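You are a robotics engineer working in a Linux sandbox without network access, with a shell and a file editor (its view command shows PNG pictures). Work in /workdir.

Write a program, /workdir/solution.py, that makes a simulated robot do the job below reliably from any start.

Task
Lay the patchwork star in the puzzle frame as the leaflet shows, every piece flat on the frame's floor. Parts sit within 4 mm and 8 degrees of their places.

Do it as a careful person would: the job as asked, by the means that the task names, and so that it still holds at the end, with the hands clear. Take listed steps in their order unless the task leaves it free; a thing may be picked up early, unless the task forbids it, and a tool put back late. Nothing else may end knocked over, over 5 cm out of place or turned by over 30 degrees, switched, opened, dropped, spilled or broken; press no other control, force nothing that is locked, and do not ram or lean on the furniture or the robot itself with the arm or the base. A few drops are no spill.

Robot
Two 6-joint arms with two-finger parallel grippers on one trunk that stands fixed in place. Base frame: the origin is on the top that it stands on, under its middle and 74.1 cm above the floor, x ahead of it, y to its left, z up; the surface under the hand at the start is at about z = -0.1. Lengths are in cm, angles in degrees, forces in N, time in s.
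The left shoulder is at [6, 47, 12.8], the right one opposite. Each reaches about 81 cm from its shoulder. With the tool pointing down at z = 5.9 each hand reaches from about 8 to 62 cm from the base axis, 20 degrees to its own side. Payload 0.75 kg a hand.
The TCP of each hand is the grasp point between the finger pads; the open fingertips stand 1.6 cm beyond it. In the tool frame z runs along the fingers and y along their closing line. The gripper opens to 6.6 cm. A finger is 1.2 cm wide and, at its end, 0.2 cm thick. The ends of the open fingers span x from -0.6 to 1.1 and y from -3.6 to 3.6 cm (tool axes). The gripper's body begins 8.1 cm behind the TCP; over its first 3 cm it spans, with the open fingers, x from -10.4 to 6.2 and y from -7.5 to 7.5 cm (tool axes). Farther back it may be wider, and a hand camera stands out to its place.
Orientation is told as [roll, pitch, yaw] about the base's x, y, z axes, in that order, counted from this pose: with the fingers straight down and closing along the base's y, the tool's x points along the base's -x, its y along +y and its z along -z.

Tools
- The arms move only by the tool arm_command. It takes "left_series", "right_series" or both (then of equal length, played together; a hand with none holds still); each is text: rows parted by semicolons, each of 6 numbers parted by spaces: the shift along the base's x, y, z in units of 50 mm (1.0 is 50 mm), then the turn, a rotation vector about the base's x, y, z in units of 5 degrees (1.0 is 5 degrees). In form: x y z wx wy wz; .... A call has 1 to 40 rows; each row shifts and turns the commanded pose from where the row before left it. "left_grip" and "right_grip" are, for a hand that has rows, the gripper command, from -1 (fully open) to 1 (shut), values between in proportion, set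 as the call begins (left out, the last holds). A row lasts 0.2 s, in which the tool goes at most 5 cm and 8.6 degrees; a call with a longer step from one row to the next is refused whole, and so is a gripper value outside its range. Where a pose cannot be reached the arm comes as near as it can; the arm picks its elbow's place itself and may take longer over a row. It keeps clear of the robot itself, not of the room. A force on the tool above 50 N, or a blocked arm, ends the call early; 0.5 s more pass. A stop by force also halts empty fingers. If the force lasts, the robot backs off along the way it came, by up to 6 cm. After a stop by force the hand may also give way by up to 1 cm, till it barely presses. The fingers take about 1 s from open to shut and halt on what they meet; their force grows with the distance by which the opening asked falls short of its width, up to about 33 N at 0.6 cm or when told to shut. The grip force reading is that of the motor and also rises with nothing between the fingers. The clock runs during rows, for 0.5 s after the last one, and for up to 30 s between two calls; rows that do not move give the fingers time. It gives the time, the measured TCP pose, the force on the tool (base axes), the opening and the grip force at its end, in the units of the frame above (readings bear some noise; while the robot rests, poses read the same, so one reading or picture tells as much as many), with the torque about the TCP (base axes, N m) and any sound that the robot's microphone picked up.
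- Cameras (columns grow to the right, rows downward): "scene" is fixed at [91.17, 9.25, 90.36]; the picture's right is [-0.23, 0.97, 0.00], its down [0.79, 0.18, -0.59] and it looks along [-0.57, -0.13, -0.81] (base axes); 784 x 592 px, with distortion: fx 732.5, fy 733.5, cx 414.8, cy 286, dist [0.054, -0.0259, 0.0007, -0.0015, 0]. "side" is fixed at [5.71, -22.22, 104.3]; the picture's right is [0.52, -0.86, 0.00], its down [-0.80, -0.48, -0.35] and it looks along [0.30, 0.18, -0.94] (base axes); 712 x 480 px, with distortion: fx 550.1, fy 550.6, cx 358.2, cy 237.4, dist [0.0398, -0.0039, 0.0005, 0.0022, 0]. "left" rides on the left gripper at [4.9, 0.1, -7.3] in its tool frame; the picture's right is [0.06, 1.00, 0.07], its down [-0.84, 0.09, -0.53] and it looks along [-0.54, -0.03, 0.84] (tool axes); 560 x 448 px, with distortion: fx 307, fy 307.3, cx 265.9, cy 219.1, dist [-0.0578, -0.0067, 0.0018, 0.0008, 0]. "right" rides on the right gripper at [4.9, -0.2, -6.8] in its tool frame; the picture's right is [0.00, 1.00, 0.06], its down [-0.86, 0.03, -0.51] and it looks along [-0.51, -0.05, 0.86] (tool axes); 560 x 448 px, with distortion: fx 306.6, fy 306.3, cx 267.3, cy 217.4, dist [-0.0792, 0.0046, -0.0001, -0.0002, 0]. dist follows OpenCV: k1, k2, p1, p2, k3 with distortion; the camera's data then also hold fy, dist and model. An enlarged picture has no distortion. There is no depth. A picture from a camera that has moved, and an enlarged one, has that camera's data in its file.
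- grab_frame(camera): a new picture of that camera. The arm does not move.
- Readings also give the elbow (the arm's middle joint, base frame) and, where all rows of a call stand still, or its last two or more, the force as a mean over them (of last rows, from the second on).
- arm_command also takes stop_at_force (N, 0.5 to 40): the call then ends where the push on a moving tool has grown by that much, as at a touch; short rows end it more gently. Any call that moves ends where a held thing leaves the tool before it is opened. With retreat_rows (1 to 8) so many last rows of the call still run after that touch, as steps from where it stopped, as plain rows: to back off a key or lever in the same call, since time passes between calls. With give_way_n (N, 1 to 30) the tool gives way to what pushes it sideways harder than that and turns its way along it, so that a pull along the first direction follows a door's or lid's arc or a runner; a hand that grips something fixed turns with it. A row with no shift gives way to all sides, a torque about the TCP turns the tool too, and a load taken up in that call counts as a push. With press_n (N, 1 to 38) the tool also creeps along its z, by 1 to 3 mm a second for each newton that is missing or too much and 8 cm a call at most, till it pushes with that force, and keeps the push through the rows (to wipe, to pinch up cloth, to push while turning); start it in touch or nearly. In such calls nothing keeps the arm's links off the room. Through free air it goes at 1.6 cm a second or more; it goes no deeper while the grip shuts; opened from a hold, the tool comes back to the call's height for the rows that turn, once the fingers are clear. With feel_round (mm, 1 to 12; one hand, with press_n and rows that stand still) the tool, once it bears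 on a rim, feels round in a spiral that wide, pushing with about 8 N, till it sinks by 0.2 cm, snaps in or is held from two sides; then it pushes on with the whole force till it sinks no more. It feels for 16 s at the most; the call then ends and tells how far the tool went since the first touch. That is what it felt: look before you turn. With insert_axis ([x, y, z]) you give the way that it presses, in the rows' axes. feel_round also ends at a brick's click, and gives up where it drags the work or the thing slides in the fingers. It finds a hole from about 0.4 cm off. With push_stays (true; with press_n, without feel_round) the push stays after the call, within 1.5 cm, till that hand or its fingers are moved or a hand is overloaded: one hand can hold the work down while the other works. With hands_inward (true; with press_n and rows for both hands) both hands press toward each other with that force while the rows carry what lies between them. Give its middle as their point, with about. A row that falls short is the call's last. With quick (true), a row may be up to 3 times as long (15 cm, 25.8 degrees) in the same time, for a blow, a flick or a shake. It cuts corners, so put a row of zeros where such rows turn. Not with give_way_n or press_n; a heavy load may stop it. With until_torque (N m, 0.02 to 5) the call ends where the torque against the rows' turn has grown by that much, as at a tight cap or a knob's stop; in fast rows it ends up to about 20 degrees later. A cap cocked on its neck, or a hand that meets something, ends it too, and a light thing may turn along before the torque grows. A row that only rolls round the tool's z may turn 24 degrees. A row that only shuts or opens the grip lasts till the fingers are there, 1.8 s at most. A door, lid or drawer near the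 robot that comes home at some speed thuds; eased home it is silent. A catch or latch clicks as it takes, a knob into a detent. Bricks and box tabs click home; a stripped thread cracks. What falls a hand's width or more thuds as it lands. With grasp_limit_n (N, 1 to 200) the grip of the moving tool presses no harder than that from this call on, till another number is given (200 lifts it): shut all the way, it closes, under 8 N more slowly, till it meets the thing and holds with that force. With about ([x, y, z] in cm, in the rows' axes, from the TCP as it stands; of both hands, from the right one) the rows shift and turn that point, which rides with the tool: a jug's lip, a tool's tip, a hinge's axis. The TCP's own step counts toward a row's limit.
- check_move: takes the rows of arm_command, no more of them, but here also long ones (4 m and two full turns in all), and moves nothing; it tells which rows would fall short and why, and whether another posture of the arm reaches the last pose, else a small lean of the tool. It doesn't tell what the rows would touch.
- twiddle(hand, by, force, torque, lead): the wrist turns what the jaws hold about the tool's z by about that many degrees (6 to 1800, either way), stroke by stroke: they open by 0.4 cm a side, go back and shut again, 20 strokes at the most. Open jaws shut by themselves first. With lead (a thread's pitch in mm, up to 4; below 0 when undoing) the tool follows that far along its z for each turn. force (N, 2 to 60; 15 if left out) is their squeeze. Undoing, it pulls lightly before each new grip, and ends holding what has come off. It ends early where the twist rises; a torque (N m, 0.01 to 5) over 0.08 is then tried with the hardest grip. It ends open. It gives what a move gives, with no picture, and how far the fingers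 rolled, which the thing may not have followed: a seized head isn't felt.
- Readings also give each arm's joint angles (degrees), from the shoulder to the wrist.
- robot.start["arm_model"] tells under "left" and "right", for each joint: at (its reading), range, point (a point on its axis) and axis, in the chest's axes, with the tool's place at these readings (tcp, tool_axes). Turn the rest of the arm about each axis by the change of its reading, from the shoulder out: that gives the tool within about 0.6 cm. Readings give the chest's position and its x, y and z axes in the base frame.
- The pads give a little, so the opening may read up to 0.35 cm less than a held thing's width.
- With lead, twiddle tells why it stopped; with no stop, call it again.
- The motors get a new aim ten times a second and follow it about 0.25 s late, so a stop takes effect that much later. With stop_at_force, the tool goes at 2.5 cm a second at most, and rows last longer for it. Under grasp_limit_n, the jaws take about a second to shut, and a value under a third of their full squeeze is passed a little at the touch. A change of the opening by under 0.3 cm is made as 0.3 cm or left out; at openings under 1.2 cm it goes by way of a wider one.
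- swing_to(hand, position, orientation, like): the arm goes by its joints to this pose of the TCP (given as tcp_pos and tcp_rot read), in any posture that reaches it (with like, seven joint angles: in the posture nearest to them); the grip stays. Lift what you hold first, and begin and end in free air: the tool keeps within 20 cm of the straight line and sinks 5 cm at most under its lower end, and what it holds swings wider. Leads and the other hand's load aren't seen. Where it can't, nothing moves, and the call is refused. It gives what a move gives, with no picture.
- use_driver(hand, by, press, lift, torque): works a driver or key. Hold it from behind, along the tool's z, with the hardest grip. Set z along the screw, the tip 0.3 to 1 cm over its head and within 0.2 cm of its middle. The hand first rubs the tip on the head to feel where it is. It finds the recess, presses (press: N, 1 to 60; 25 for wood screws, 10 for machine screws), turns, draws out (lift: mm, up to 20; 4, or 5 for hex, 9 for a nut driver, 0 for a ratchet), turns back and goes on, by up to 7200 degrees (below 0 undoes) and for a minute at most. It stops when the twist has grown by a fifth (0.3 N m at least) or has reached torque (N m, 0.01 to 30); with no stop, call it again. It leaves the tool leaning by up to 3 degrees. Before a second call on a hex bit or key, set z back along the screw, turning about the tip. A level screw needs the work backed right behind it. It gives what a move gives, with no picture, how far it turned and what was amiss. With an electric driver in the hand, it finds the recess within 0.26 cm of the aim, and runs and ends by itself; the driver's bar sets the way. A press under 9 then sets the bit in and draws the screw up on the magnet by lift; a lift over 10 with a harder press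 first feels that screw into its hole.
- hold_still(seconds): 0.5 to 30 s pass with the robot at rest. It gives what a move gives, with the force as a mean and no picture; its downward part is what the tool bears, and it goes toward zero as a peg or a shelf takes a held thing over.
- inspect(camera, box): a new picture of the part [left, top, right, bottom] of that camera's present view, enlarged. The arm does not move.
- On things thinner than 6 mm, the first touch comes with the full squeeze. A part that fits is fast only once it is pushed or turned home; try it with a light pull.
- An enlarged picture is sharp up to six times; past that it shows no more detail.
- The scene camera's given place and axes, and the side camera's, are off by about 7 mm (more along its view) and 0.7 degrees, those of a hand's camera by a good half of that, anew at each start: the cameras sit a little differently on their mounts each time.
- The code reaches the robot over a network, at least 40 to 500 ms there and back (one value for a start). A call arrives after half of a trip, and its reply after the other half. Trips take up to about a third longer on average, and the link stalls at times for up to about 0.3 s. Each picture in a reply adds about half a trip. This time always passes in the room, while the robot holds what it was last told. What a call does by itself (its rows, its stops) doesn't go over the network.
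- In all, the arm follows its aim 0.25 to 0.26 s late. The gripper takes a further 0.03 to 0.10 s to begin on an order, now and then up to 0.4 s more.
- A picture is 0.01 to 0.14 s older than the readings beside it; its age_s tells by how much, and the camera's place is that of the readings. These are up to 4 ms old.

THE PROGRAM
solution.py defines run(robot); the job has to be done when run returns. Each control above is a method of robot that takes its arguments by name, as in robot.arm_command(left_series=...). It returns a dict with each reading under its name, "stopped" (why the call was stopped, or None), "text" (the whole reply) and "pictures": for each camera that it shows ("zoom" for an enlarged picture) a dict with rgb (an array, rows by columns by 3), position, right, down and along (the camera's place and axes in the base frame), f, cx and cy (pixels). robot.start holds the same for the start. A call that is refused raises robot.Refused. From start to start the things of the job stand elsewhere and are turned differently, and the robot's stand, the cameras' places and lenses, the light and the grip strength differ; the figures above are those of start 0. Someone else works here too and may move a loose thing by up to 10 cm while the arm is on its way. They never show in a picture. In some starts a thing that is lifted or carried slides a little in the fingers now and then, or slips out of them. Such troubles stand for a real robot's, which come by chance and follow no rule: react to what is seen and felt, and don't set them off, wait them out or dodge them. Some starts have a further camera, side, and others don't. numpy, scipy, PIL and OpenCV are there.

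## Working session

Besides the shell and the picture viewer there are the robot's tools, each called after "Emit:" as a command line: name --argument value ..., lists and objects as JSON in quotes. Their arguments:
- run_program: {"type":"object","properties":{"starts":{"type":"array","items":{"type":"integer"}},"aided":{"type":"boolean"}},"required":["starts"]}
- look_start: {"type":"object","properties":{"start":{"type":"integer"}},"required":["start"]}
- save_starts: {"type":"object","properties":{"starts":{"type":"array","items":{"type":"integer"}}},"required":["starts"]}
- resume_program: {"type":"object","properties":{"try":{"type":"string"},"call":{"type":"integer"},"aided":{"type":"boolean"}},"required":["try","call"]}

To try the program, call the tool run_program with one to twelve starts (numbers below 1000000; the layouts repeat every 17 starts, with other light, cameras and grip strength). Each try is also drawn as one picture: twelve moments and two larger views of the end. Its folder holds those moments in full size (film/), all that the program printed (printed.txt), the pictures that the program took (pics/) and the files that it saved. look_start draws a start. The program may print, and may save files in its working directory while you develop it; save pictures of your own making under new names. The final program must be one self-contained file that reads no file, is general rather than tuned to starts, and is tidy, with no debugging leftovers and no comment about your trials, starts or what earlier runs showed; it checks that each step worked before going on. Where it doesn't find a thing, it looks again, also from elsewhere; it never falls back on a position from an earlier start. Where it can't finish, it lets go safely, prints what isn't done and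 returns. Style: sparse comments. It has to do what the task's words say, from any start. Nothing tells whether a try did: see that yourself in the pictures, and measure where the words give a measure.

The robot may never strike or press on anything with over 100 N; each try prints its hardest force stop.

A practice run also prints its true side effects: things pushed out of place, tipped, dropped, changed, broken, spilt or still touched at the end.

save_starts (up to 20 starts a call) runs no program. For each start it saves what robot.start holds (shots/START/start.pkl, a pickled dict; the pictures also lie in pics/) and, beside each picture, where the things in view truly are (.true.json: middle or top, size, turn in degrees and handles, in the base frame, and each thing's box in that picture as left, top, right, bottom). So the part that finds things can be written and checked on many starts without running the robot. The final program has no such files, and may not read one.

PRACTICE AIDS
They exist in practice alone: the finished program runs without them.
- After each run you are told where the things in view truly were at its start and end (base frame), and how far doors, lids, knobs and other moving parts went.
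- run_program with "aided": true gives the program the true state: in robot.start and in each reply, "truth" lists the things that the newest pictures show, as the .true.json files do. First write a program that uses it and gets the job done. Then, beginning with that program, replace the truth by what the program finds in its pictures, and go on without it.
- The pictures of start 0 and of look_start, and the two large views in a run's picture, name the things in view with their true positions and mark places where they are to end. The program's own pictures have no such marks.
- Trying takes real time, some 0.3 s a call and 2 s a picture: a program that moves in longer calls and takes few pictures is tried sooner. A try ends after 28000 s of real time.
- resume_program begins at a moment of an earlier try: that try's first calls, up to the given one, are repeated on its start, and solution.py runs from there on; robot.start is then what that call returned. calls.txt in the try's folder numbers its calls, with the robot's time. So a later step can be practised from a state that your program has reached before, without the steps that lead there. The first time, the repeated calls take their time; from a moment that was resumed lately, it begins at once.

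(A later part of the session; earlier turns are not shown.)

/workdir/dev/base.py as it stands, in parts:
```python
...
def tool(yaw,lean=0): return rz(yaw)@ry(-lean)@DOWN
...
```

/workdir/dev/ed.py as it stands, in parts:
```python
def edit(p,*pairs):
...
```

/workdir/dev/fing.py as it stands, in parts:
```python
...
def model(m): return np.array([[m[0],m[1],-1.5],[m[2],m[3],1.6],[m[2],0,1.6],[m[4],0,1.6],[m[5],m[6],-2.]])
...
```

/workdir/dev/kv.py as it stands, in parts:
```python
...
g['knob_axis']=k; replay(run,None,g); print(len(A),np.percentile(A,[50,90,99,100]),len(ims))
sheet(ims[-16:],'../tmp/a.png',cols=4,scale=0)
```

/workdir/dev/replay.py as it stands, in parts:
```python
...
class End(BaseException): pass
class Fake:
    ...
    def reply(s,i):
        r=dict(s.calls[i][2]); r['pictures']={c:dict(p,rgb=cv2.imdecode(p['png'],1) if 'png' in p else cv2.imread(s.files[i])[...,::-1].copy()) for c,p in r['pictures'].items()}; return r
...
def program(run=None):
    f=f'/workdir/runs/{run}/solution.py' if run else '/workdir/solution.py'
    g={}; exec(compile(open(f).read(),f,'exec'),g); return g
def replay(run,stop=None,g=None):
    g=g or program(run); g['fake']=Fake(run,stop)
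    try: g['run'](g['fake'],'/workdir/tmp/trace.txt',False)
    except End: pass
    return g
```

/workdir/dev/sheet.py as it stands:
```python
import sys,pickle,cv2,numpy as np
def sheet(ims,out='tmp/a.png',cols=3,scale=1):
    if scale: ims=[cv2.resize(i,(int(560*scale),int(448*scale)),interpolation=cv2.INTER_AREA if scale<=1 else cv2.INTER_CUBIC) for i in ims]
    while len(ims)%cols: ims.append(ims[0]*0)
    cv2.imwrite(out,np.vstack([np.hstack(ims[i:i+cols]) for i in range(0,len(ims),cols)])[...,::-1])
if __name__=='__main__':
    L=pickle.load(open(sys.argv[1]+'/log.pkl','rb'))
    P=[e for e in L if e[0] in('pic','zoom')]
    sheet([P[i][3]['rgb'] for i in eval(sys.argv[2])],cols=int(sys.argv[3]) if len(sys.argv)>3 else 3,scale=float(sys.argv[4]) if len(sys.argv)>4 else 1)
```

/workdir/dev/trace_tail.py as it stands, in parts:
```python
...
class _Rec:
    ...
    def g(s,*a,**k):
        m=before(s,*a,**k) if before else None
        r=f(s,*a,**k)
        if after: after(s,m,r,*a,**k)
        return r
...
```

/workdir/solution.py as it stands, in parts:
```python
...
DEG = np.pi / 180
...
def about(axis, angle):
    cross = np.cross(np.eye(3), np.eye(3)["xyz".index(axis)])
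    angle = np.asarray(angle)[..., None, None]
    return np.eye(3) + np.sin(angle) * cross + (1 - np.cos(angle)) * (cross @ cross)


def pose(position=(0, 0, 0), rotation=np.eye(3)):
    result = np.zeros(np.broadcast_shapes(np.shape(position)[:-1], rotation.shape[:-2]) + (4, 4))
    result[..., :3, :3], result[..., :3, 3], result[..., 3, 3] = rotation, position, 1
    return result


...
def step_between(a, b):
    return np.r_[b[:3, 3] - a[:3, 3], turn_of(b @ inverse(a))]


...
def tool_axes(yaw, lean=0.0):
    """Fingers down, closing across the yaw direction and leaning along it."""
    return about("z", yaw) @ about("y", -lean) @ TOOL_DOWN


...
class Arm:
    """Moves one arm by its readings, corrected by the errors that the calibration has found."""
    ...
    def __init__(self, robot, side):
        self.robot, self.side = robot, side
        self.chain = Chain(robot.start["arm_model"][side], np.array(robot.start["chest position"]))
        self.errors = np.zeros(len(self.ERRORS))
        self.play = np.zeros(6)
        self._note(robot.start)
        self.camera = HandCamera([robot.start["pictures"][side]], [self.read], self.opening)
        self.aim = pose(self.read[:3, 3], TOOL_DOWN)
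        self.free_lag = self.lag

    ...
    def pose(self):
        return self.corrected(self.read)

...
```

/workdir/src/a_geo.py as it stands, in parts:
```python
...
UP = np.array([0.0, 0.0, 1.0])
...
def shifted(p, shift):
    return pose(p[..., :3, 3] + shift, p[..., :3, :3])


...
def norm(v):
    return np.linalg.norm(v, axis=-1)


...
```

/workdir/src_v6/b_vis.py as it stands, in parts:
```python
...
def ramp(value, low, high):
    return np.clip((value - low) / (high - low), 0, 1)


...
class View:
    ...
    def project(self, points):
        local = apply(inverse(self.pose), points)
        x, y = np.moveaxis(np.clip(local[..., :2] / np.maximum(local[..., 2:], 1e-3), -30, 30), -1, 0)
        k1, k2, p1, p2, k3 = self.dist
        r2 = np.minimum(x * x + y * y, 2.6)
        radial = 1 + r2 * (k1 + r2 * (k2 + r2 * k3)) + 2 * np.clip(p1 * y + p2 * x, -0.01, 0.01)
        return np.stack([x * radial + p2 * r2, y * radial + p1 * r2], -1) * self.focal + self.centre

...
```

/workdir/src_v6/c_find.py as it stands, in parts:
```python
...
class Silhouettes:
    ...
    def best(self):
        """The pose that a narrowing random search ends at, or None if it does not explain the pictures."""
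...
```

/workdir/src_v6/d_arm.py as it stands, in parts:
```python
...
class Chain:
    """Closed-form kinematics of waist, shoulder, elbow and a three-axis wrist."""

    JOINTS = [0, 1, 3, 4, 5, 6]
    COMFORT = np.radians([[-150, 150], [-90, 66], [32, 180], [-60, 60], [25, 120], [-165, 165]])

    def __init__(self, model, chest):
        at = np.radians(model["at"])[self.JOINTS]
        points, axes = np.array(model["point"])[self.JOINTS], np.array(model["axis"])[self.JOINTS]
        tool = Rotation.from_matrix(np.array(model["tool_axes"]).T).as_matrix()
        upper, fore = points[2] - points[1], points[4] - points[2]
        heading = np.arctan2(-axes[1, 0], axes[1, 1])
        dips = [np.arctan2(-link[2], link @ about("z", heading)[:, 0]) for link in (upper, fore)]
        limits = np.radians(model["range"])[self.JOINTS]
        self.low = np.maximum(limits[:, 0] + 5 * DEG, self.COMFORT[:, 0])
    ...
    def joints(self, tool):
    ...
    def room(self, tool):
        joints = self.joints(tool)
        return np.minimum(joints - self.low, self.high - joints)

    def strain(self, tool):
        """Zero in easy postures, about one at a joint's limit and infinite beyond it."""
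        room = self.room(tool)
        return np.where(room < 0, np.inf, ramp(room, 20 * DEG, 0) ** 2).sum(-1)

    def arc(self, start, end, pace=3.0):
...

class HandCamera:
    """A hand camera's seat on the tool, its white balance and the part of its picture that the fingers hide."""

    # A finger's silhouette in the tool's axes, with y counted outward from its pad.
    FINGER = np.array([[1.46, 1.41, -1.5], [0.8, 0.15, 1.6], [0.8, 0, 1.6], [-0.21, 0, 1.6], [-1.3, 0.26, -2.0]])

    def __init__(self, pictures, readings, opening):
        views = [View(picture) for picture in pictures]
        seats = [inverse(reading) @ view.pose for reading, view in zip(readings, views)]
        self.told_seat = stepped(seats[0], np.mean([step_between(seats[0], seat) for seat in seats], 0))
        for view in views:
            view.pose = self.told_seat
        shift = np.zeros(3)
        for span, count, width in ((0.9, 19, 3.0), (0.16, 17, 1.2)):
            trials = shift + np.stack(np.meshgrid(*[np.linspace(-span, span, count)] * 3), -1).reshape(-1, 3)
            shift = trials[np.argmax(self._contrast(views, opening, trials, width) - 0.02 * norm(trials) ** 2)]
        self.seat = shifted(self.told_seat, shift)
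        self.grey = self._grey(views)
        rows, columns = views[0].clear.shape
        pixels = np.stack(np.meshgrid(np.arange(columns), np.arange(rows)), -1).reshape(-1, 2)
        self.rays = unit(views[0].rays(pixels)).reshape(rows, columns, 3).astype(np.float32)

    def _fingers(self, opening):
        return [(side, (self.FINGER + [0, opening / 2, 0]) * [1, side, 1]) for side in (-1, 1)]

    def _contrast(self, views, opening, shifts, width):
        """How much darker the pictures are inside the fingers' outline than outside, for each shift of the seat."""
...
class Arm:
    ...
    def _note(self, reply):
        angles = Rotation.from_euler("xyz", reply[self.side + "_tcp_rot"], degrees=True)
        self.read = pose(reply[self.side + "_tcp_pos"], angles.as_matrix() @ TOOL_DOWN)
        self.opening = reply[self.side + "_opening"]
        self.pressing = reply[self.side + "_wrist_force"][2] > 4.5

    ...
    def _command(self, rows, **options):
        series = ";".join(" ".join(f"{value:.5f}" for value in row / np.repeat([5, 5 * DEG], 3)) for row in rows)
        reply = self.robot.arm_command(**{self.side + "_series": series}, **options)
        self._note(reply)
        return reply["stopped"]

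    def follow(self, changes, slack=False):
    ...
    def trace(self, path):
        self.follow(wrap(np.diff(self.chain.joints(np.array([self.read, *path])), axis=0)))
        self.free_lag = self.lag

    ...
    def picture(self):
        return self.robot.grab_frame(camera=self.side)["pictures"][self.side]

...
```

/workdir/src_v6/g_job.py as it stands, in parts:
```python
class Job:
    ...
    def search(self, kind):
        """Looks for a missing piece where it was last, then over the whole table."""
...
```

```bash
cd /workdir/dev && grep -h "s\] \(left seat\|right seat\)" ../runs/0{19,25,28}*/trace.txt | sed 's/.*seat \[\([^]]*\)\].*/\1/' | python -c "
import sys,numpy as np
np.set_printoptions(precision=2,suppress=True)
A=np.loadtxt(sys.stdin); print(len(A),A.mean(0),A.std(0),A.min(0),A.max(0)); w,v=np.linalg.eigh(np.cov(A.T)); print(w**.5,v[:,2])"
rm -f ../tmp/a.png; cat > seat.py <<'EOF'
import sys
from replay import *
from sheet import sheet
np.set_printoptions(precision=2,suppress=True,linewidth=200)
run=sys.argv[1]; which=int(sys.argv[2]); g=program(run); H=g['HandCamera']; init=H.__init__; L=[]
def i2(s,p,r,o):
    init(s,p,r,o)
    if len(p)>1:
        L.append((s,p,o))
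        if len(L)>which: raise End()
H.__init__=i2; replay(run,None,g); s,P,o=L[which]
V=[g['View'](p) for p in P]
for v in V: v.pose=s.told_seat
cur=s.seat[:3,3]-s.told_seat[:3,3]; best=[]
for z in np.arange(-2,0.1,0.2)+cur[2]+1:
    T=np.stack(np.meshgrid(np.arange(-.8,.8,.03)+cur[0],np.arange(-.3,.3,.03)+cur[1],[z]),-1).reshape(-1,3)
    c=s._contrast(V,o,T,1.2); c3=s._contrast(V,o,T,3.0); print(T[c.argmax()],c.max().round(3),T[c3.argmax()],c3.max().round(3)); best.append((c.max(),T[c.argmax()]))
b=max(best,key=lambda x:x[0])[1]; print(cur,s._contrast(V,o,cur[None],1.2))
ims=[]
for v in V[2:5:2]:
    im=cv2.resize((255*(v.rgb/255)**.6).astype(np.uint8),None,fx=2.5,fy=2.5,interpolation=cv2.INTER_CUBIC)
    for sh,col in((cur,(255,0,255)),(b,(0,255,0))):
        for side,out in s._fingers(o): cv2.polylines(im,[((v.project(out-sh)+.5)*2.5).astype(np.int32)],False,col,1)
    ims.append(im[400:1050])
sheet(ims,'../tmp/a.png',cols=1,scale=0)
EOF
python seat.py 028_start54 0
```

```text
72 [-0.07 -0.02 -0.01] [0.34 0.27 0.47] [-0.9  -0.72 -1.06] [0.62 0.78 0.86]
[0.24 0.27 0.54] [-0.51 -0.12  0.85]
[ 0.77  0.08 -1.86] 0.476 [ 0.77  0.08 -1.86] 0.755
[ 0.71  0.11 -1.66] 0.675 [ 0.71  0.08 -1.66] 0.79
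[ 0.68  0.11 -1.46] 0.59 [ 0.68  0.11 -1.46] 0.784
[ 0.59  0.2  -1.26] 0.504 [ 0.62  0.11 -1.26] 0.677
[ 0.53  0.26 -1.06] 0.431 [ 0.53  0.32 -1.06] 0.61
[ 0.41  0.38 -0.86] 0.441 [ 0.47  0.35 -0.86] 0.655
[ 0.29  0.47 -0.66] 0.382 [ 0.41  0.38 -0.66] 0.602
[ 0.23  0.53 -0.46] 0.36 [ 0.35  0.35 -0.46] 0.541
[ 0.14  0.59 -0.26] 0.343 [ 0.11  0.62 -0.26] 0.473
[ 0.2   0.23 -0.06] 0.351 [ 0.08  0.65 -0.06] 0.446
[0.11 0.17 0.14] 0.356 [0.11 0.14 0.14] 0.478
[ 0.4   0.38 -0.86] [0.45]
```

View /workdir/tmp/a.png

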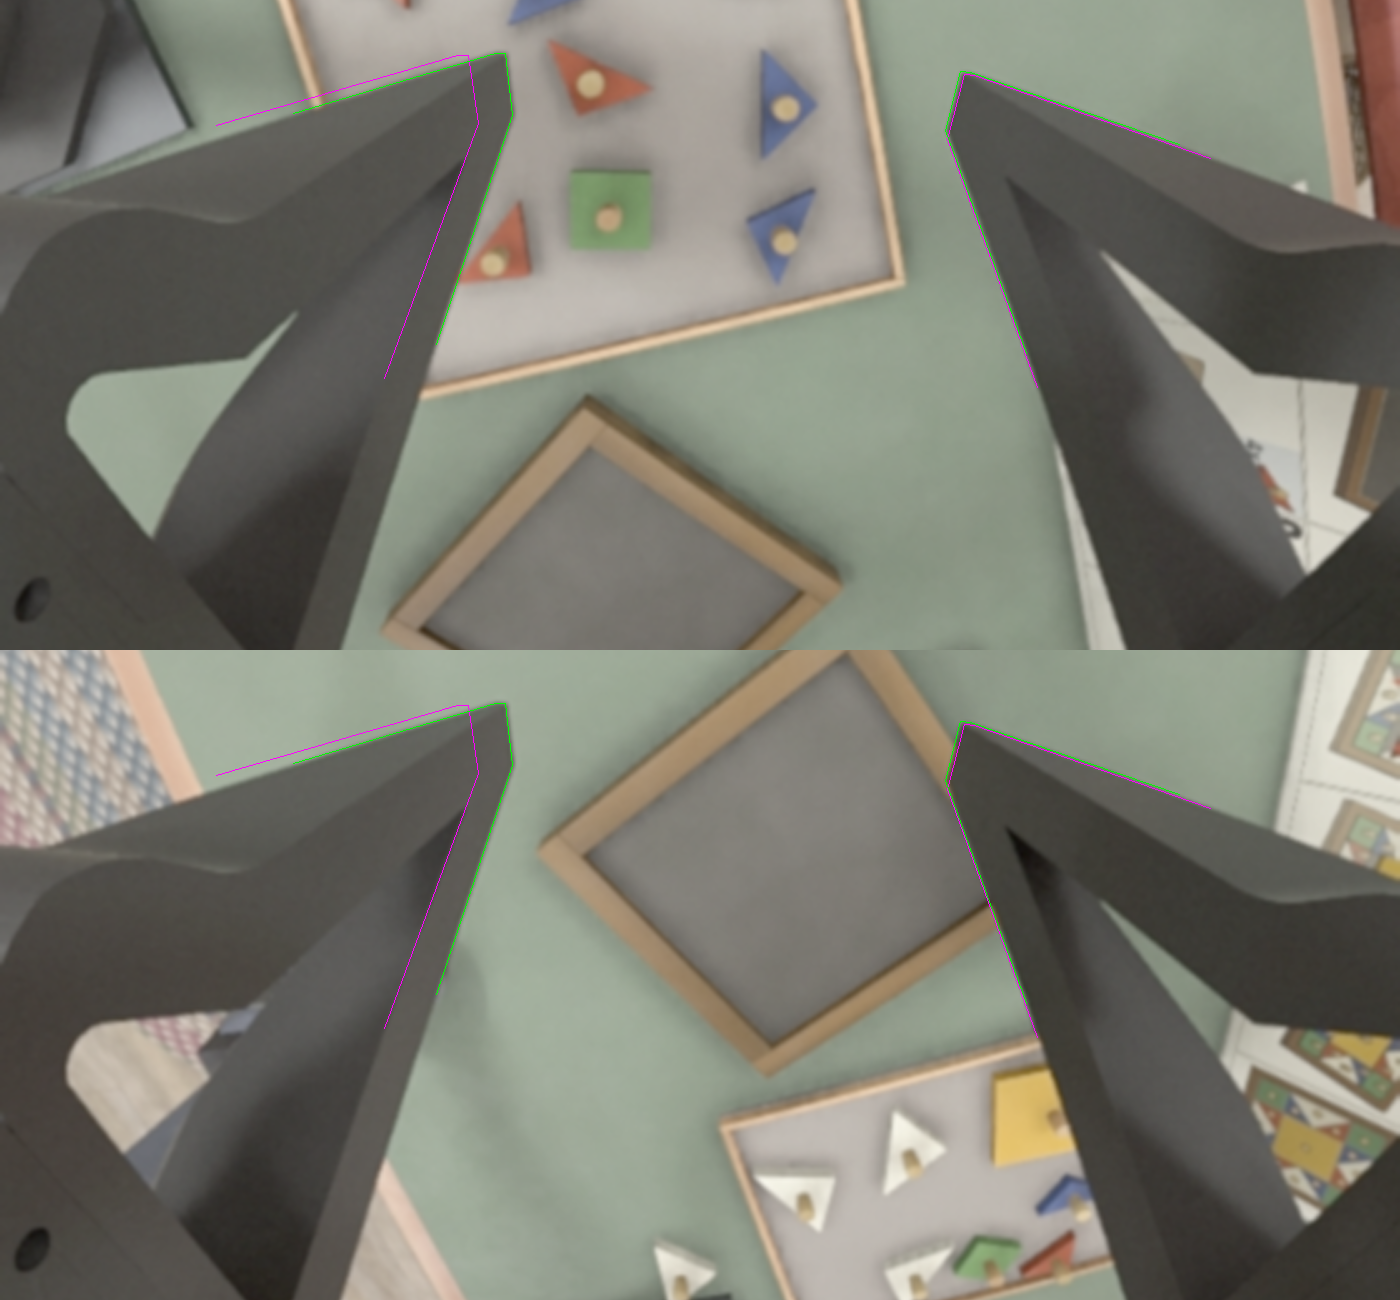

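```bash
cd /workdir/dev && cat > e_.py <<'EOF'
from ed import edit
edit('src/d_arm.py', ("""        shift = np.zeros(3)
        for span, count, width in ((0.9, 19, 3.0), (0.16, 17, 1.2)):
            trials = shift + np.stack(np.meshgrid(*[np.linspace(-span, span, count)] * 3), -1).reshape(-1, 3)
            shift = trials[np.argmax(self._contrast(views, opening, trials, width) - 0.02 * norm(trials) ** 2)]
        self.seat = shifted(self.told_seat, shift)
""", """        best, axes = np.zeros(3), (self.told_seat[:3, :3] * (1, 1, 2)).T
        for span, count, width in ((1.3, 27, 3.5), (0.16, 17, 1.2), (0.03, 7, 1.2)):
            trials = best + np.stack(np.meshgrid(*[np.linspace(-span, span, count)] * 3), -1).reshape(-1, 3)
            best = trials[np.argmax(self._contrast(views, opening, trials @ axes, width) - 0.02 * norm(trials) ** 2)]
        self.seat = shifted(self.told_seat, best @ axes)
"""))
EOF
python e_.py; ./build.sh dev; cat > seats.py <<'EOF'
import sys,time
from replay import *
np.set_printoptions(precision=2,suppress=True,linewidth=200)
g=program(); 
for run in sys.argv[1:]:
    f=Fake(run); T=open(f.dir+'/trace.txt').read()
    for side in('left','right'):
        I=[i for i,c in enumerate(f.calls) if c[0]=='grab_frame' and side in c[2]['pictures']][:7]; P=[f.reply(i)['pictures'][side] for i in I]; R=[]
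        a=g['Arm'].__new__(g['Arm']); a.side=side
        for i in I: a._note(f.calls[i-1][2]); R.append(a.read)
        t=time.time(); s=g['HandCamera'](P,R,a.opening); t=time.time()-t; V=[g['View'](p) for p in P]
        for v in V: v.pose=s.told_seat
        cur=s.seat[:3,3]-s.told_seat[:3,3]; old=np.array(T.split(side+' seat [')[1].split(']')[0].split(),float)
        print('%.2f'%s._contrast(V,a.opening,cur[None],1.2)[0],'%.2f'%np.linalg.norm(cur-old),run,side,cur,'%.1f'%t)
EOF
ls ../runs | grep "^0\(19\|25\|28\)" | xargs -P2 -n18 python seats.py > ../tmp/seats.txt; sort ../tmp/seats.txt | head -5; echo; sort -k2 -r ../tmp/seats.txt | head -5
```

```text
1962 solution.py
0.63 0.01 025_start49 right [ 0.05  0.06 -0.38] 0.8
0.64 0.01 025_start47 left [ 0.04 -0.43 -0.83] 0.6
0.64 0.02 019_start30 left [-0.17  0.03  0.1 ] 0.7
0.64 0.02 019_start31 right [-0.25  0.03  0.65] 0.7
0.65 0.02 025_start42 left [-0.25  0.16 -0.3 ] 0.7

0.70 0.86 028_start54 left [ 0.71  0.1  -1.61] 0.7
0.78 0.13 019_start27 right [ 0.13 -0.2  -1.18] 0.6
0.74 0.03 025_start48 right [-0.23  0.35  0.21] 0.7
0.75 0.03 025_start44 right [ 0.17  0.09 -0.41] 0.7
0.73 0.03 025_start43 left [ 0.26  0.11 -1.09] 0.6
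```

```bash
cd /workdir/dev && cat > x_.py <<'EOF'
import pickle,glob,re,collections
for d in sorted(glob.glob('../runs/0[12][0-9]*')):
    try: s,c=pickle.load(open(d+'/rec.pkl','rb'))
    except Exception: continue
    n=0
    for i,x in enumerate(c):
        if x[0]=='arm_command' and isinstance(x[2],dict) and 'out of reach' in x[2]['text']:
            r=x[2]; l=[l for l in r['text'].split('\n') if 'out of reach' in l][0]; a=l.split()[0]; n+=1
            if n<5: print(d[8:],i+1,a,r[a+'_tcp_pos'],r[a+'_tcp_rot'],l[l.index('(')+7:][:70],[k for k in r if not re.match('left_|right_|chest',k)] if n==1 else '')
EOF
python x_.py | head -20
```

```text
018_start18 885 right [42.05, -2.47, 3.66] [3.5, -5.7, -145.4] : joint 2 at its end (1 is at the shoulder); short by 0.3 cm and 0.0 d ['stopped', 'text', 't', 'right hand out of reach, approached as far as the arm can', "right joints allow a turn about the tool's z of", 'truth', 'pictures']
018_start18 894 right [41.02, -4.29, 22.29] [-0.1, -9.4, 96.7] : the arm is stretched; short by 0.4 cm and 1.0 degrees) 
028_start57 286 right [20.63, -42.07, 8.89] [1.8, -4.2, 90.9]  the arm would meet the robot's body; short by 1.4 cm and 1.0 degrees) ['stopped', 'text', 't', 'right hand out of reach, approached as far as the arm can', "right joints allow a turn about the tool's z of", 'pictures']
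028_start57 287 right [20.63, -42.07, 8.89] [1.8, -4.2, 90.9]  the arm would meet the robot's body; short by 0.6 cm and 0.0 degrees) 
028_start57 428 right [20.58, -40.04, 7.7] [1.3, 2.8, -49.2]  the arm would meet the robot's body; short by 1.8 cm and 0.0 degrees) 
028_start57 429 right [20.58, -40.08, 7.7] [1.3, 2.8, -49.2]  the arm would meet the robot's body; short by 0.4 cm and 1.0 degrees) 
```

```bash
cd /workdir && cat src/*.py > solution.py && cat >> solution.py <<'EOF'

def run(robot):
    import pickle,re
    out=[]; rng=np.random.default_rng(0)
    arms=[Arm(robot,'right'),Arm(robot,'left')]
    cases=[(0,20,yaw,0,z) for z in (1.5,4,7,10,14,20) for yaw in range(-160,161,20)]
    cases+=[(int(rng.integers(2)),rng.uniform(-30,100),rng.uniform(-165,165),rng.uniform(-30,50),rng.uniform(1,28)) for _ in range(500)]
    for n,(a,h,yaw,lean,z) in enumerate(cases):
        arm=arms[a]; h=h*(1-2*a)
        rs=np.arange(27,8,-0.5)
        P=[pose(np.r_[arm.chain.shoulder[:2]+r*about('z',h*DEG)[:2,0],z],tool_axes((h+yaw)*DEG,lean*DEG)) for r in rs]
        pre=[arm.aim,pose(np.r_[arm.chain.shoulder[:2]+30*about('z',h*DEG)[:2,0],15],tool_axes(h*DEG))]
        Q=pre+P
        rows=[step_between(p,q) for p,q in zip(Q,Q[1:])]
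        series=";".join(" ".join(f"{v:.5f}" for v in row/np.repeat([5,5*DEG],3)) for row in rows)
        r=robot.check_move(**{arm.side+'_series':series})
        if n in(3,40): print(r['text'][:700])
        out.append((a,h,yaw,lean,z,np.array(P),r['text']))
    pickle.dump((out,robot.start['arm_model'],robot.start['chest position']),open('probe.pkl','wb'))
EOF
```

```text
(no output)
```

Emit:
run_program --starts '[57]' --aided true

```text
start 57: the program ran to its end; ended at 48 s after 602 calls; force stops 0; side effects: none; picture: runs/029_start57/film.png
truly, at the start (base frame, cm): puzzle frame middle [36.7, -7.5, 0.3], turned -79.0 degrees; large square middle [38.8, -32.4, 1.0], turned -146.0 degrees; red triangle middle [15.3, 20.1, 0.6], turned 82.0 degrees; red triangle middle [44.7, 16.3, 1.0], turned 94.0 degrees; red triangle middle [39.3, 33.1, 1.0], turned -170.0 degrees; red triangle middle [38.6, -47.7, 1.0], turned 98.0 degrees; blue triangle middle [29.1, 16.8, 1.0], turned 77.0 degrees; blue triangle middle [38.2, 26.4, 1.0], turned -81.0 degrees; blue triangle middle [45.1, 22.8, 1.0], turned 20.0 degrees; blue triangle middle [40.6, -42.7, 1.0], turned 173.0 degrees; large triangle middle [24.3, -29.9, 1.0], turned -32.0 degrees; large triangle middle [22.1, -42.2, 1.0], turned -65.0 degrees; large triangle middle [28.4, -30.1, 1.0], turned 164.0 degrees; large triangle middle [27.2, -40.0, 1.0], turned 96.0 degrees; small square middle [30.4, 23.2, 1.0], turned 177.0 degrees; small square middle [38.9, 16.5, 1.0], turned 52.0 degrees
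truly, at the end (base frame, cm): puzzle frame middle [36.7, -7.5, 0.3], turned -79.0 degrees; large square middle [38.8, -32.4, 1.0], turned -146.0 degrees; red triangle middle [15.3, 20.1, 0.6], turned 82.0 degrees; red triangle middle [44.7, 16.3, 1.0], turned 94.0 degrees; red triangle middle [39.3, 33.1, 1.0], turned -170.0 degrees; red triangle middle [38.6, -47.7, 1.0], turned 98.0 degrees; blue triangle middle [29.1, 16.8, 1.0], turned 77.0 degrees; blue triangle middle [38.2, 26.4, 1.0], turned -81.0 degrees; blue triangle middle [45.1, 22.8, 1.0], turned 20.0 degrees; blue triangle middle [40.6, -42.7, 1.0], turned 173.0 degrees; large triangle middle [24.3, -29.9, 1.0], turned -32.0 degrees; large triangle middle [22.1, -42.2, 1.0], turned -65.0 degrees; large triangle middle [28.4, -30.1, 1.0], turned 164.0 degrees; large triangle middle [27.2, -40.0, 1.0], turned 96.0 degrees; small square middle [30.4, 23.2, 1.0], turned 177.0 degrees; small square middle [38.9, 16.5, 1.0], turned 52.0 degrees
right hand would fall short: row 22, 23, 24, 25, 26, 27, 28, 29, 30, 31, 32, 33, 34, 35, 36, 37, 38, 39 (row 22: the arm would meet the robot's body; short by 0.7 cm and 0.0 degrees; no clear posture reaches the last pose from here)
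right hand would fall short: row 29, 30, 31, 32, 33, 34, 35, 36, 37, 38, 39 (row 29: the arm would meet the robot's body; short by 0.8 cm and 0.0 degrees; no clear posture reaches the last pose from here)
```

```bash
cd /workdir/dev && cat > body.py <<'EOF'
import pickle,re,numpy as np,collections
from replay import program
np.set_printoptions(precision=1,suppress=True,linewidth=200)
g=program(); out,model,chest=pickle.load(open('../runs/029_start57/probe.pkl','rb'))
ch=[g['Chain'](model[s],np.array(chest)) for s in('right','left')]
R=[];C=collections.Counter()
for a,h,yaw,lean,z,P,t in out:
    m=re.search(r'\(row (\d+): ([^;]*);',t); k=int(m[1])-2 if m else 99; why=m[2][:25] if m else ''; C[why,k<=0]+=1
    R.append((a,h,yaw,lean,z,27-0.5*k if 'body' in why else np.nan,P,k,why))
if __name__=='__main__':
    print(C); print(np.arange(-160,161,20)*1.); print(np.array([r[5] for r in R[:102]]).reshape(6,-1))
EOF
python body.py
```

```text
Counter({('the arm would meet the ro', False): 292, ('', False): 286, ('joint 5 at its end (1 is ', False): 18, ("the arm can't take that p", False): 3, ('joint 5 at its end (1 is ', True): 2, ("the arm can't take that p", True): 1})
[-160. -140. -120. -100.  -80.  -60.  -40.  -20.    0.   20.   40.   60.   80.  100.  120.  140.  160.]
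[[nan nan nan nan nan nan nan nan nan nan nan nan nan nan nan nan nan]
 [nan nan nan nan nan nan nan nan nan nan nan nan nan nan nan nan nan]
 [nan nan nan nan nan nan nan nan nan nan nan nan nan nan nan nan nan]
 [nan nan nan nan nan nan nan nan nan nan nan nan nan nan nan nan nan]
 [nan nan nan nan nan nan nan nan nan nan nan nan nan nan nan nan nan]
 [nan nan nan nan nan nan nan nan nan nan nan nan nan nan nan nan nan]]
```

```bash
cd /workdir/dev && sed -i "s/'body' in why/'meet' in why/" body.py && python body.py | tail -7
```

```text
[-160. -140. -120. -100.  -80.  -60.  -40.  -20.    0.   20.   40.   60.   80.  100.  120.  140.  160.]
[[15.  17.  17.5 17.  17.5 17.5 15.5 14.  13.5 15.  17.  17.5 17.  17.5 17.5 15.5 14. ]
 [14.  16.  17.  16.5 17.  16.5 14.5 13.  12.5 14.  16.  17.  16.5 17.  16.5 14.5 13.5]
 [13.  14.5 15.  15.5 15.5 15.  13.5 12.  12.  13.5 14.5 15.5 15.5 15.5 14.5 13.  12. ]
 [ nan  9.   9.5  9.5 10.   9.5  8.5  nan  nan  nan  9.   9.5  9.5  9.5  9.   8.5  nan]
 [ nan  nan  nan  nan  nan  nan  nan  nan  nan  nan  nan  nan  nan  nan  nan  nan  nan]
 [ nan  nan  nan  nan  nan  nan  nan  nan  nan  nan  nan  nan  nan  nan  nan  nan  nan]]
```

```bash
cd /workdir/dev && cat > x_.py <<'EOF'
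from body import *
from scipy.optimize import least_squares
def dist(p,a,T):
    pts=np.array([[x,y,-8.1] for x in p[:2] for y in(-p[2],0,p[2])]); q=pts@np.swapaxes(T[...,:3,:3],-1,-2)+T[...,None,:3,3]-ch[a].shoulder
    q[...,2]=np.maximum(q[...,2]-p[3],0); return np.linalg.norm(q,axis=-1).min(-1)
B=[r for r in R if np.isfinite(r[5]) and (ch[r[0]].room(r[6][r[7]]).min()>-0.1)]
F=[r for r in R if r[8]=='']
print(len(B),len(F))
for p in (least_squares(lambda p:[dist(p,r[0],r[6][r[7]])-p[4] for r in B],[-4,4,7.5,-3,9]).x,[-4,4,7.5,-2],[-4,4,7.5,0]):
    d=np.array([dist(p,r[0],r[6][r[7]]) for r in B]); print(np.array(p),np.percentile(d,[0,5,50,95,99,100]),'free min',np.percentile([dist(p,r[0],r[6]).min() for r in F],[0,5,20]))
    for i in np.argsort(-d)[:4]: print('  ',np.array(B[i][:6]),d[i].round(1))
EOF
python x_.py
```

```text
281 286
[-0.2 -0.2  2.8 -6.5 15.2] [12.3 13.4 15.1 17.5 18.7 19.9] free min [12.7 15.9 17.6]
   [  1.  -14.9  63.3  49.1  19.9   9. ] 19.9
   [  0.  -28.2 -21.8  31.   17.6   9. ] 18.9
   [  0.   11.5 -39.9  42.   18.5   9.5] 18.8
   [   0.    12.4 -143.9   30.2    8.5   14. ] 18.7
[-4.   4.   7.5 -2. ] [ 4.4  6.1  9.  12.4 13.5 13.9] free min [ 5.6 10.5 12.5]
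   [  1.  -27.7 -21.9 -27.5   6.9  13.5] 13.9
   [   0.    12.4 -143.9   30.2    8.5   14. ] 13.7
   [  0.  -19.4 123.8  45.3   8.1  15. ] 13.6
   [   0.    -6.1 -140.5   43.3    5.    13.5] 13.4
[-4.   4.   7.5  0. ] [ 3.4  4.8  8.4 11.9 12.9 13.3] free min [ 3.7  8.5 10.7]
   [  1.  -27.7 -21.9 -27.5   6.9  13.5] 13.3
   [   0.    -6.1 -140.5   43.3    5.    13.5] 13.1
   [   1.   -88.9 -137.4   48.7    3.6   13. ] 13.1
   [  0.  -19.4 123.8  45.3   8.1  15. ] 12.9
```

```bash
cd /workdir/dev && rm -f ../tmp/a.png && cat > x_.py <<'EOF'
from body import *
from scipy.optimize import least_squares
B=[r for r in R if np.isfinite(r[5]) and (ch[r[0]].room(r[6][r[7]]).min()>-0.05)]
F=[r for r in R if r[8]=='']
rel=lambda r,T:g['shifted'](T,-ch[r[0]].shoulder)
TB=np.array([rel(r,r[6][r[7]]) for r in B]); TF=np.vstack([rel(r,r[6])[::3] for r in F]+[rel(r,r[6])[:max(r[7]-1,0):3] for r in B])
def dist(p,T):
    D=[]
    for x,y,z,rad in p[3:].reshape(-1,4):
        q=np.array([[x,y,z],[x,-y,z],[x,0,z]])@np.swapaxes(T[...,:3,:3],-1,-2)+T[...,None,:3,3]
        q[...,2]=np.maximum(q[...,2]-p[0],0); q[...,0]-=p[1]; D.append(np.hypot(np.maximum(np.hypot(q[...,0],q[...,1])-abs(p[2]),0),q[...,2]).min(-1)-rad)
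    return np.min(D,0)
rng=np.random.default_rng(0); print(len(B))
for n in (1,2,3):
    S=[]
    for _ in range(12):
        p=np.r_[0,0,1,*[[rng.normal(0,4),rng.uniform(0,7),rng.uniform(-15,0),8] for _ in range(n)]]
        s=least_squares(lambda p:np.r_[dist(p,TB),np.minimum(dist(p,TF),0)],p,max_nfev=40); S.append((s.cost,s.x))
    c,p=min(S,key=lambda s:s[0]); print(n,round(c),p,np.percentile(dist(p,TB),[0,5,50,95,99,100]),dist(p,TF).min().round(1))
EOF
timeout 550 python x_.py
```

```text
277
1 197 [-9.  -0.1  0.   0.1  3.  -5.5 15.1] [-2.3 -1.4  0.   2.1  4.2  5.2] -1.8
2 103 [-5.7  0.1  5.6 10.9  9.4  5.5  0.  -0.4  3.  -5.3  8.6] [-1.9 -1.2 -0.   1.4  2.9  4.8] -0.8
3 0 [  2.9   1.1   9.3  -5.   11.4   0.5   0.   12.2   9.6   4.   -0.   -3.4   1.3 -17.4   3.3] [-0.3 -0.  -0.   0.   0.1  0.4] -0.0
```

```bash
cd /workdir/dev && cat > x_.py <<'EOF'
from body import *
from scipy.optimize import least_squares
B=[r for r in R if np.isfinite(r[5]) and (ch[r[0]].room(r[6][r[7]]).min()>-0.05)]
F=[r for r in R if r[8]=='']
rel=lambda r,T:g['shifted'](T,-ch[r[0]].shoulder)
TB=np.array([rel(r,r[6][r[7]]) for r in B]); TF=np.vstack([rel(r,r[6])[-1:-12:-3] for r in F])
def dist(p,T):
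    D=[]
    for x,y,z,rad,top in p[:].reshape(-1,5):
        q=np.array([[x,y,z],[x,-y,z]])@np.swapaxes(T[...,:3,:3],-1,-2)+T[...,None,:3,3]
        q[...,2]=np.maximum(q[...,2]-top,0); D.append(np.linalg.norm(q,axis=-1).min(-1)-rad)
    return np.min(D,0)
rng=np.random.default_rng(0); print(len(B))
for n in (2,3,4):
    S=[]
    for _ in range(25):
        p=np.ravel([[rng.normal(0,3),rng.uniform(0,7),rng.uniform(-15,0),10,-2] for _ in range(n)])
        s=least_squares(lambda p:np.r_[dist(p,TB),np.minimum(dist(p,TF),0)],p,max_nfev=40); S.append((s.cost,s.x))
    c,p=min(S,key=lambda s:s[0]); d=dist(p,TB); print(n,round(c),p.reshape(-1,5),np.percentile(d,[0,5,50,95,99,100]),dist(p,TF).min().round(1))
H=np.array([r[1] for r in B]); print([(h,d[abs(H-h)<10].mean().round(1)) for h in range(-90,91,20)])
EOF
timeout 550 python x_.py
```

```text
277
2 101 [[  0.4   2.6  -5.9   7.    4.3]
 [ -0.    3.2  -4.5  15.5 -11.3]] [-1.7 -1.2 -0.   1.5  2.2  4.3] -1.2
3 78 [[  0.2   3.6  -3.3  14.7 -11.4]
 [  0.4   2.7  -6.3   6.9   4.8]
 [ -1.1  -0.  -13.6  28.8 -22.5]] [-1.7 -1.2  0.   1.2  2.   2.7] -1.1
4 70 [[ -0.6   3.  -12.7   8.6   2.8]
 [ -1.1  -0.  -13.6  30.5 -24.5]
 [  0.2   3.7  -2.7  14.6 -12. ]
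 [  0.5   2.9  -5.2   6.7   4.2]] [-1.6 -1.2  0.1  1.1  1.7  2.3] -0.8
[(-90, np.float64(0.1)), (-70, np.float64(-0.1)), (-50, np.float64(0.3)), (-30, np.float64(0.2)), (-10, np.float64(0.2)), (10, np.float64(0.2)), (30, np.float64(0.2)), (50, np.float64(-0.0)), (70, np.float64(-0.4)), (90, np.float64(-0.2))]
```

```bash
cd /workdir/dev && cat > e_.py <<'EOF'
from ed import edit
edit('src/d_arm.py', ('''        """Zero in easy postures, about one at a joint's limit and infinite beyond it."""
        room = self.room(tool)
        return np.where(room < 0, np.inf, ramp(room, 20 * DEG, 0) ** 2).sum(-1)
''', '''        """Zero in easy postures, about one near the arm's own base or at a joint's limit, and infinite beyond that."""
        room = self.room(tool)
        jaws = [tool[..., :3, :] @ (0, y, -5, 1) - self.shoulder for y in (-3, 3)]
        gap = np.min([norm(jaw - z * UP) - radius for jaw, (z, radius) in product(jaws, self.BASE_SPHERES)], 0)
        return np.where(room < 0, np.inf, ramp(room, 20 * DEG, 0) ** 2).sum(-1) + np.maximum(1.4 - 0.4 * gap, 0) ** 2
'''),
("""[25, 120], [-165, 165]])
""","""[25, 120], [-165, 165]])
    BASE_SPHERES = (-11, 15.5), (4, 7)
"""),
('''        return reply["stopped"]
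''','''        return reply["stopped"] or ("out of reach" if "out of reach" in reply["text"] else None)
'''))
EOF
python e_.py; ./build.sh dev; cat > x_.py <<'EOF'
import pickle,glob,numpy as np
from replay import program
np.set_printoptions(precision=1,suppress=True,linewidth=200)
g=program(); L=[]
for d in sorted(glob.glob('../runs/0[12][589]*')):
    try: s,c=pickle.load(open(d+'/rec.pkl','rb'))
    except Exception: continue
    for side in('left','right'):
        ch=g['Chain'](s['arm_model'][side],np.array(s['chest position'])); a=g['Arm'].__new__(g['Arm']); a.side=side; T=[]
        for x in c:
            if x[0]=='arm_command' and isinstance(x[2],dict): a._note(x[2]); T.append(a.read)
        T=np.array(T); jaws=[T[...,:3,:]@(0,y,-5,1)-ch.shoulder for y in(-3,3)]
        gap=np.min([np.linalg.norm(j-z*g['UP'],axis=-1)-r for j in jaws for z,r in ch.BASE_SPHERES],0); i=gap.argmin()
        L.append((gap[i].round(1),d[8:],side,T[i,:3,3],np.degrees(ch.joints(T[i]))))
for l in sorted(L,key=lambda l:l[0])[:12]: print(*l)
EOF
python x_.py
```

```text
1965 solution.py
-0.4 028_start60 right [ 10.49 -30.78   2.56] [ 67.61 -20.98 154.11   7.93  47.2  -83.  ]
-0.1 028_start57 right [ 19.31 -41.14   6.81] [ 20.03 -33.59 152.12   3.07  62.08  68.34]
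0.3 028_start61 right [  9.98 -30.65   3.15] [ 74.84 -21.28 152.55   1.66  49.87 118.4 ]
0.5 028_start59 right [  9.89 -30.13   3.29] [ 76.2  -19.59 150.95   0.99  50.83  78.9 ]
0.9 028_start52 left [21.58 39.82  2.68] [ 26.68 -21.7  154.12  -2.35  46.03 -35.24]
1.9 025_start40 right [ 20.73 -41.02   2.56] [ 16.46 -14.52 149.47   5.49  55.77   3.31]
1.9 028_start50 right [ 23.84 -50.38   3.12] [-17.47 -14.92 147.87   7.6   52.91  44.46]
2.0 018_start22 right [ 21.78 -51.41   3.12] [-16.82 -15.79 148.74   1.16  56.14 -24.07]
2.0 019_start33 right [ 22.02 -36.06   3.21] [  25.73  -16.53  149.08   11.23   48.26 -101.44]
2.2 028_start56 right [ 21.8  -51.93   3.43] [-23.17 -23.61 153.71   6.27  49.84  -3.37]
2.4 018_start23 right [ 20.67 -41.03   2.76] [ 18.27 -14.77 149.1    3.68  56.66  -3.77]
2.5 025_start45 right [ 25.42 -41.55   2.83] [ -2.16 -12.13 148.1   23.79  50.07  63.22]
```

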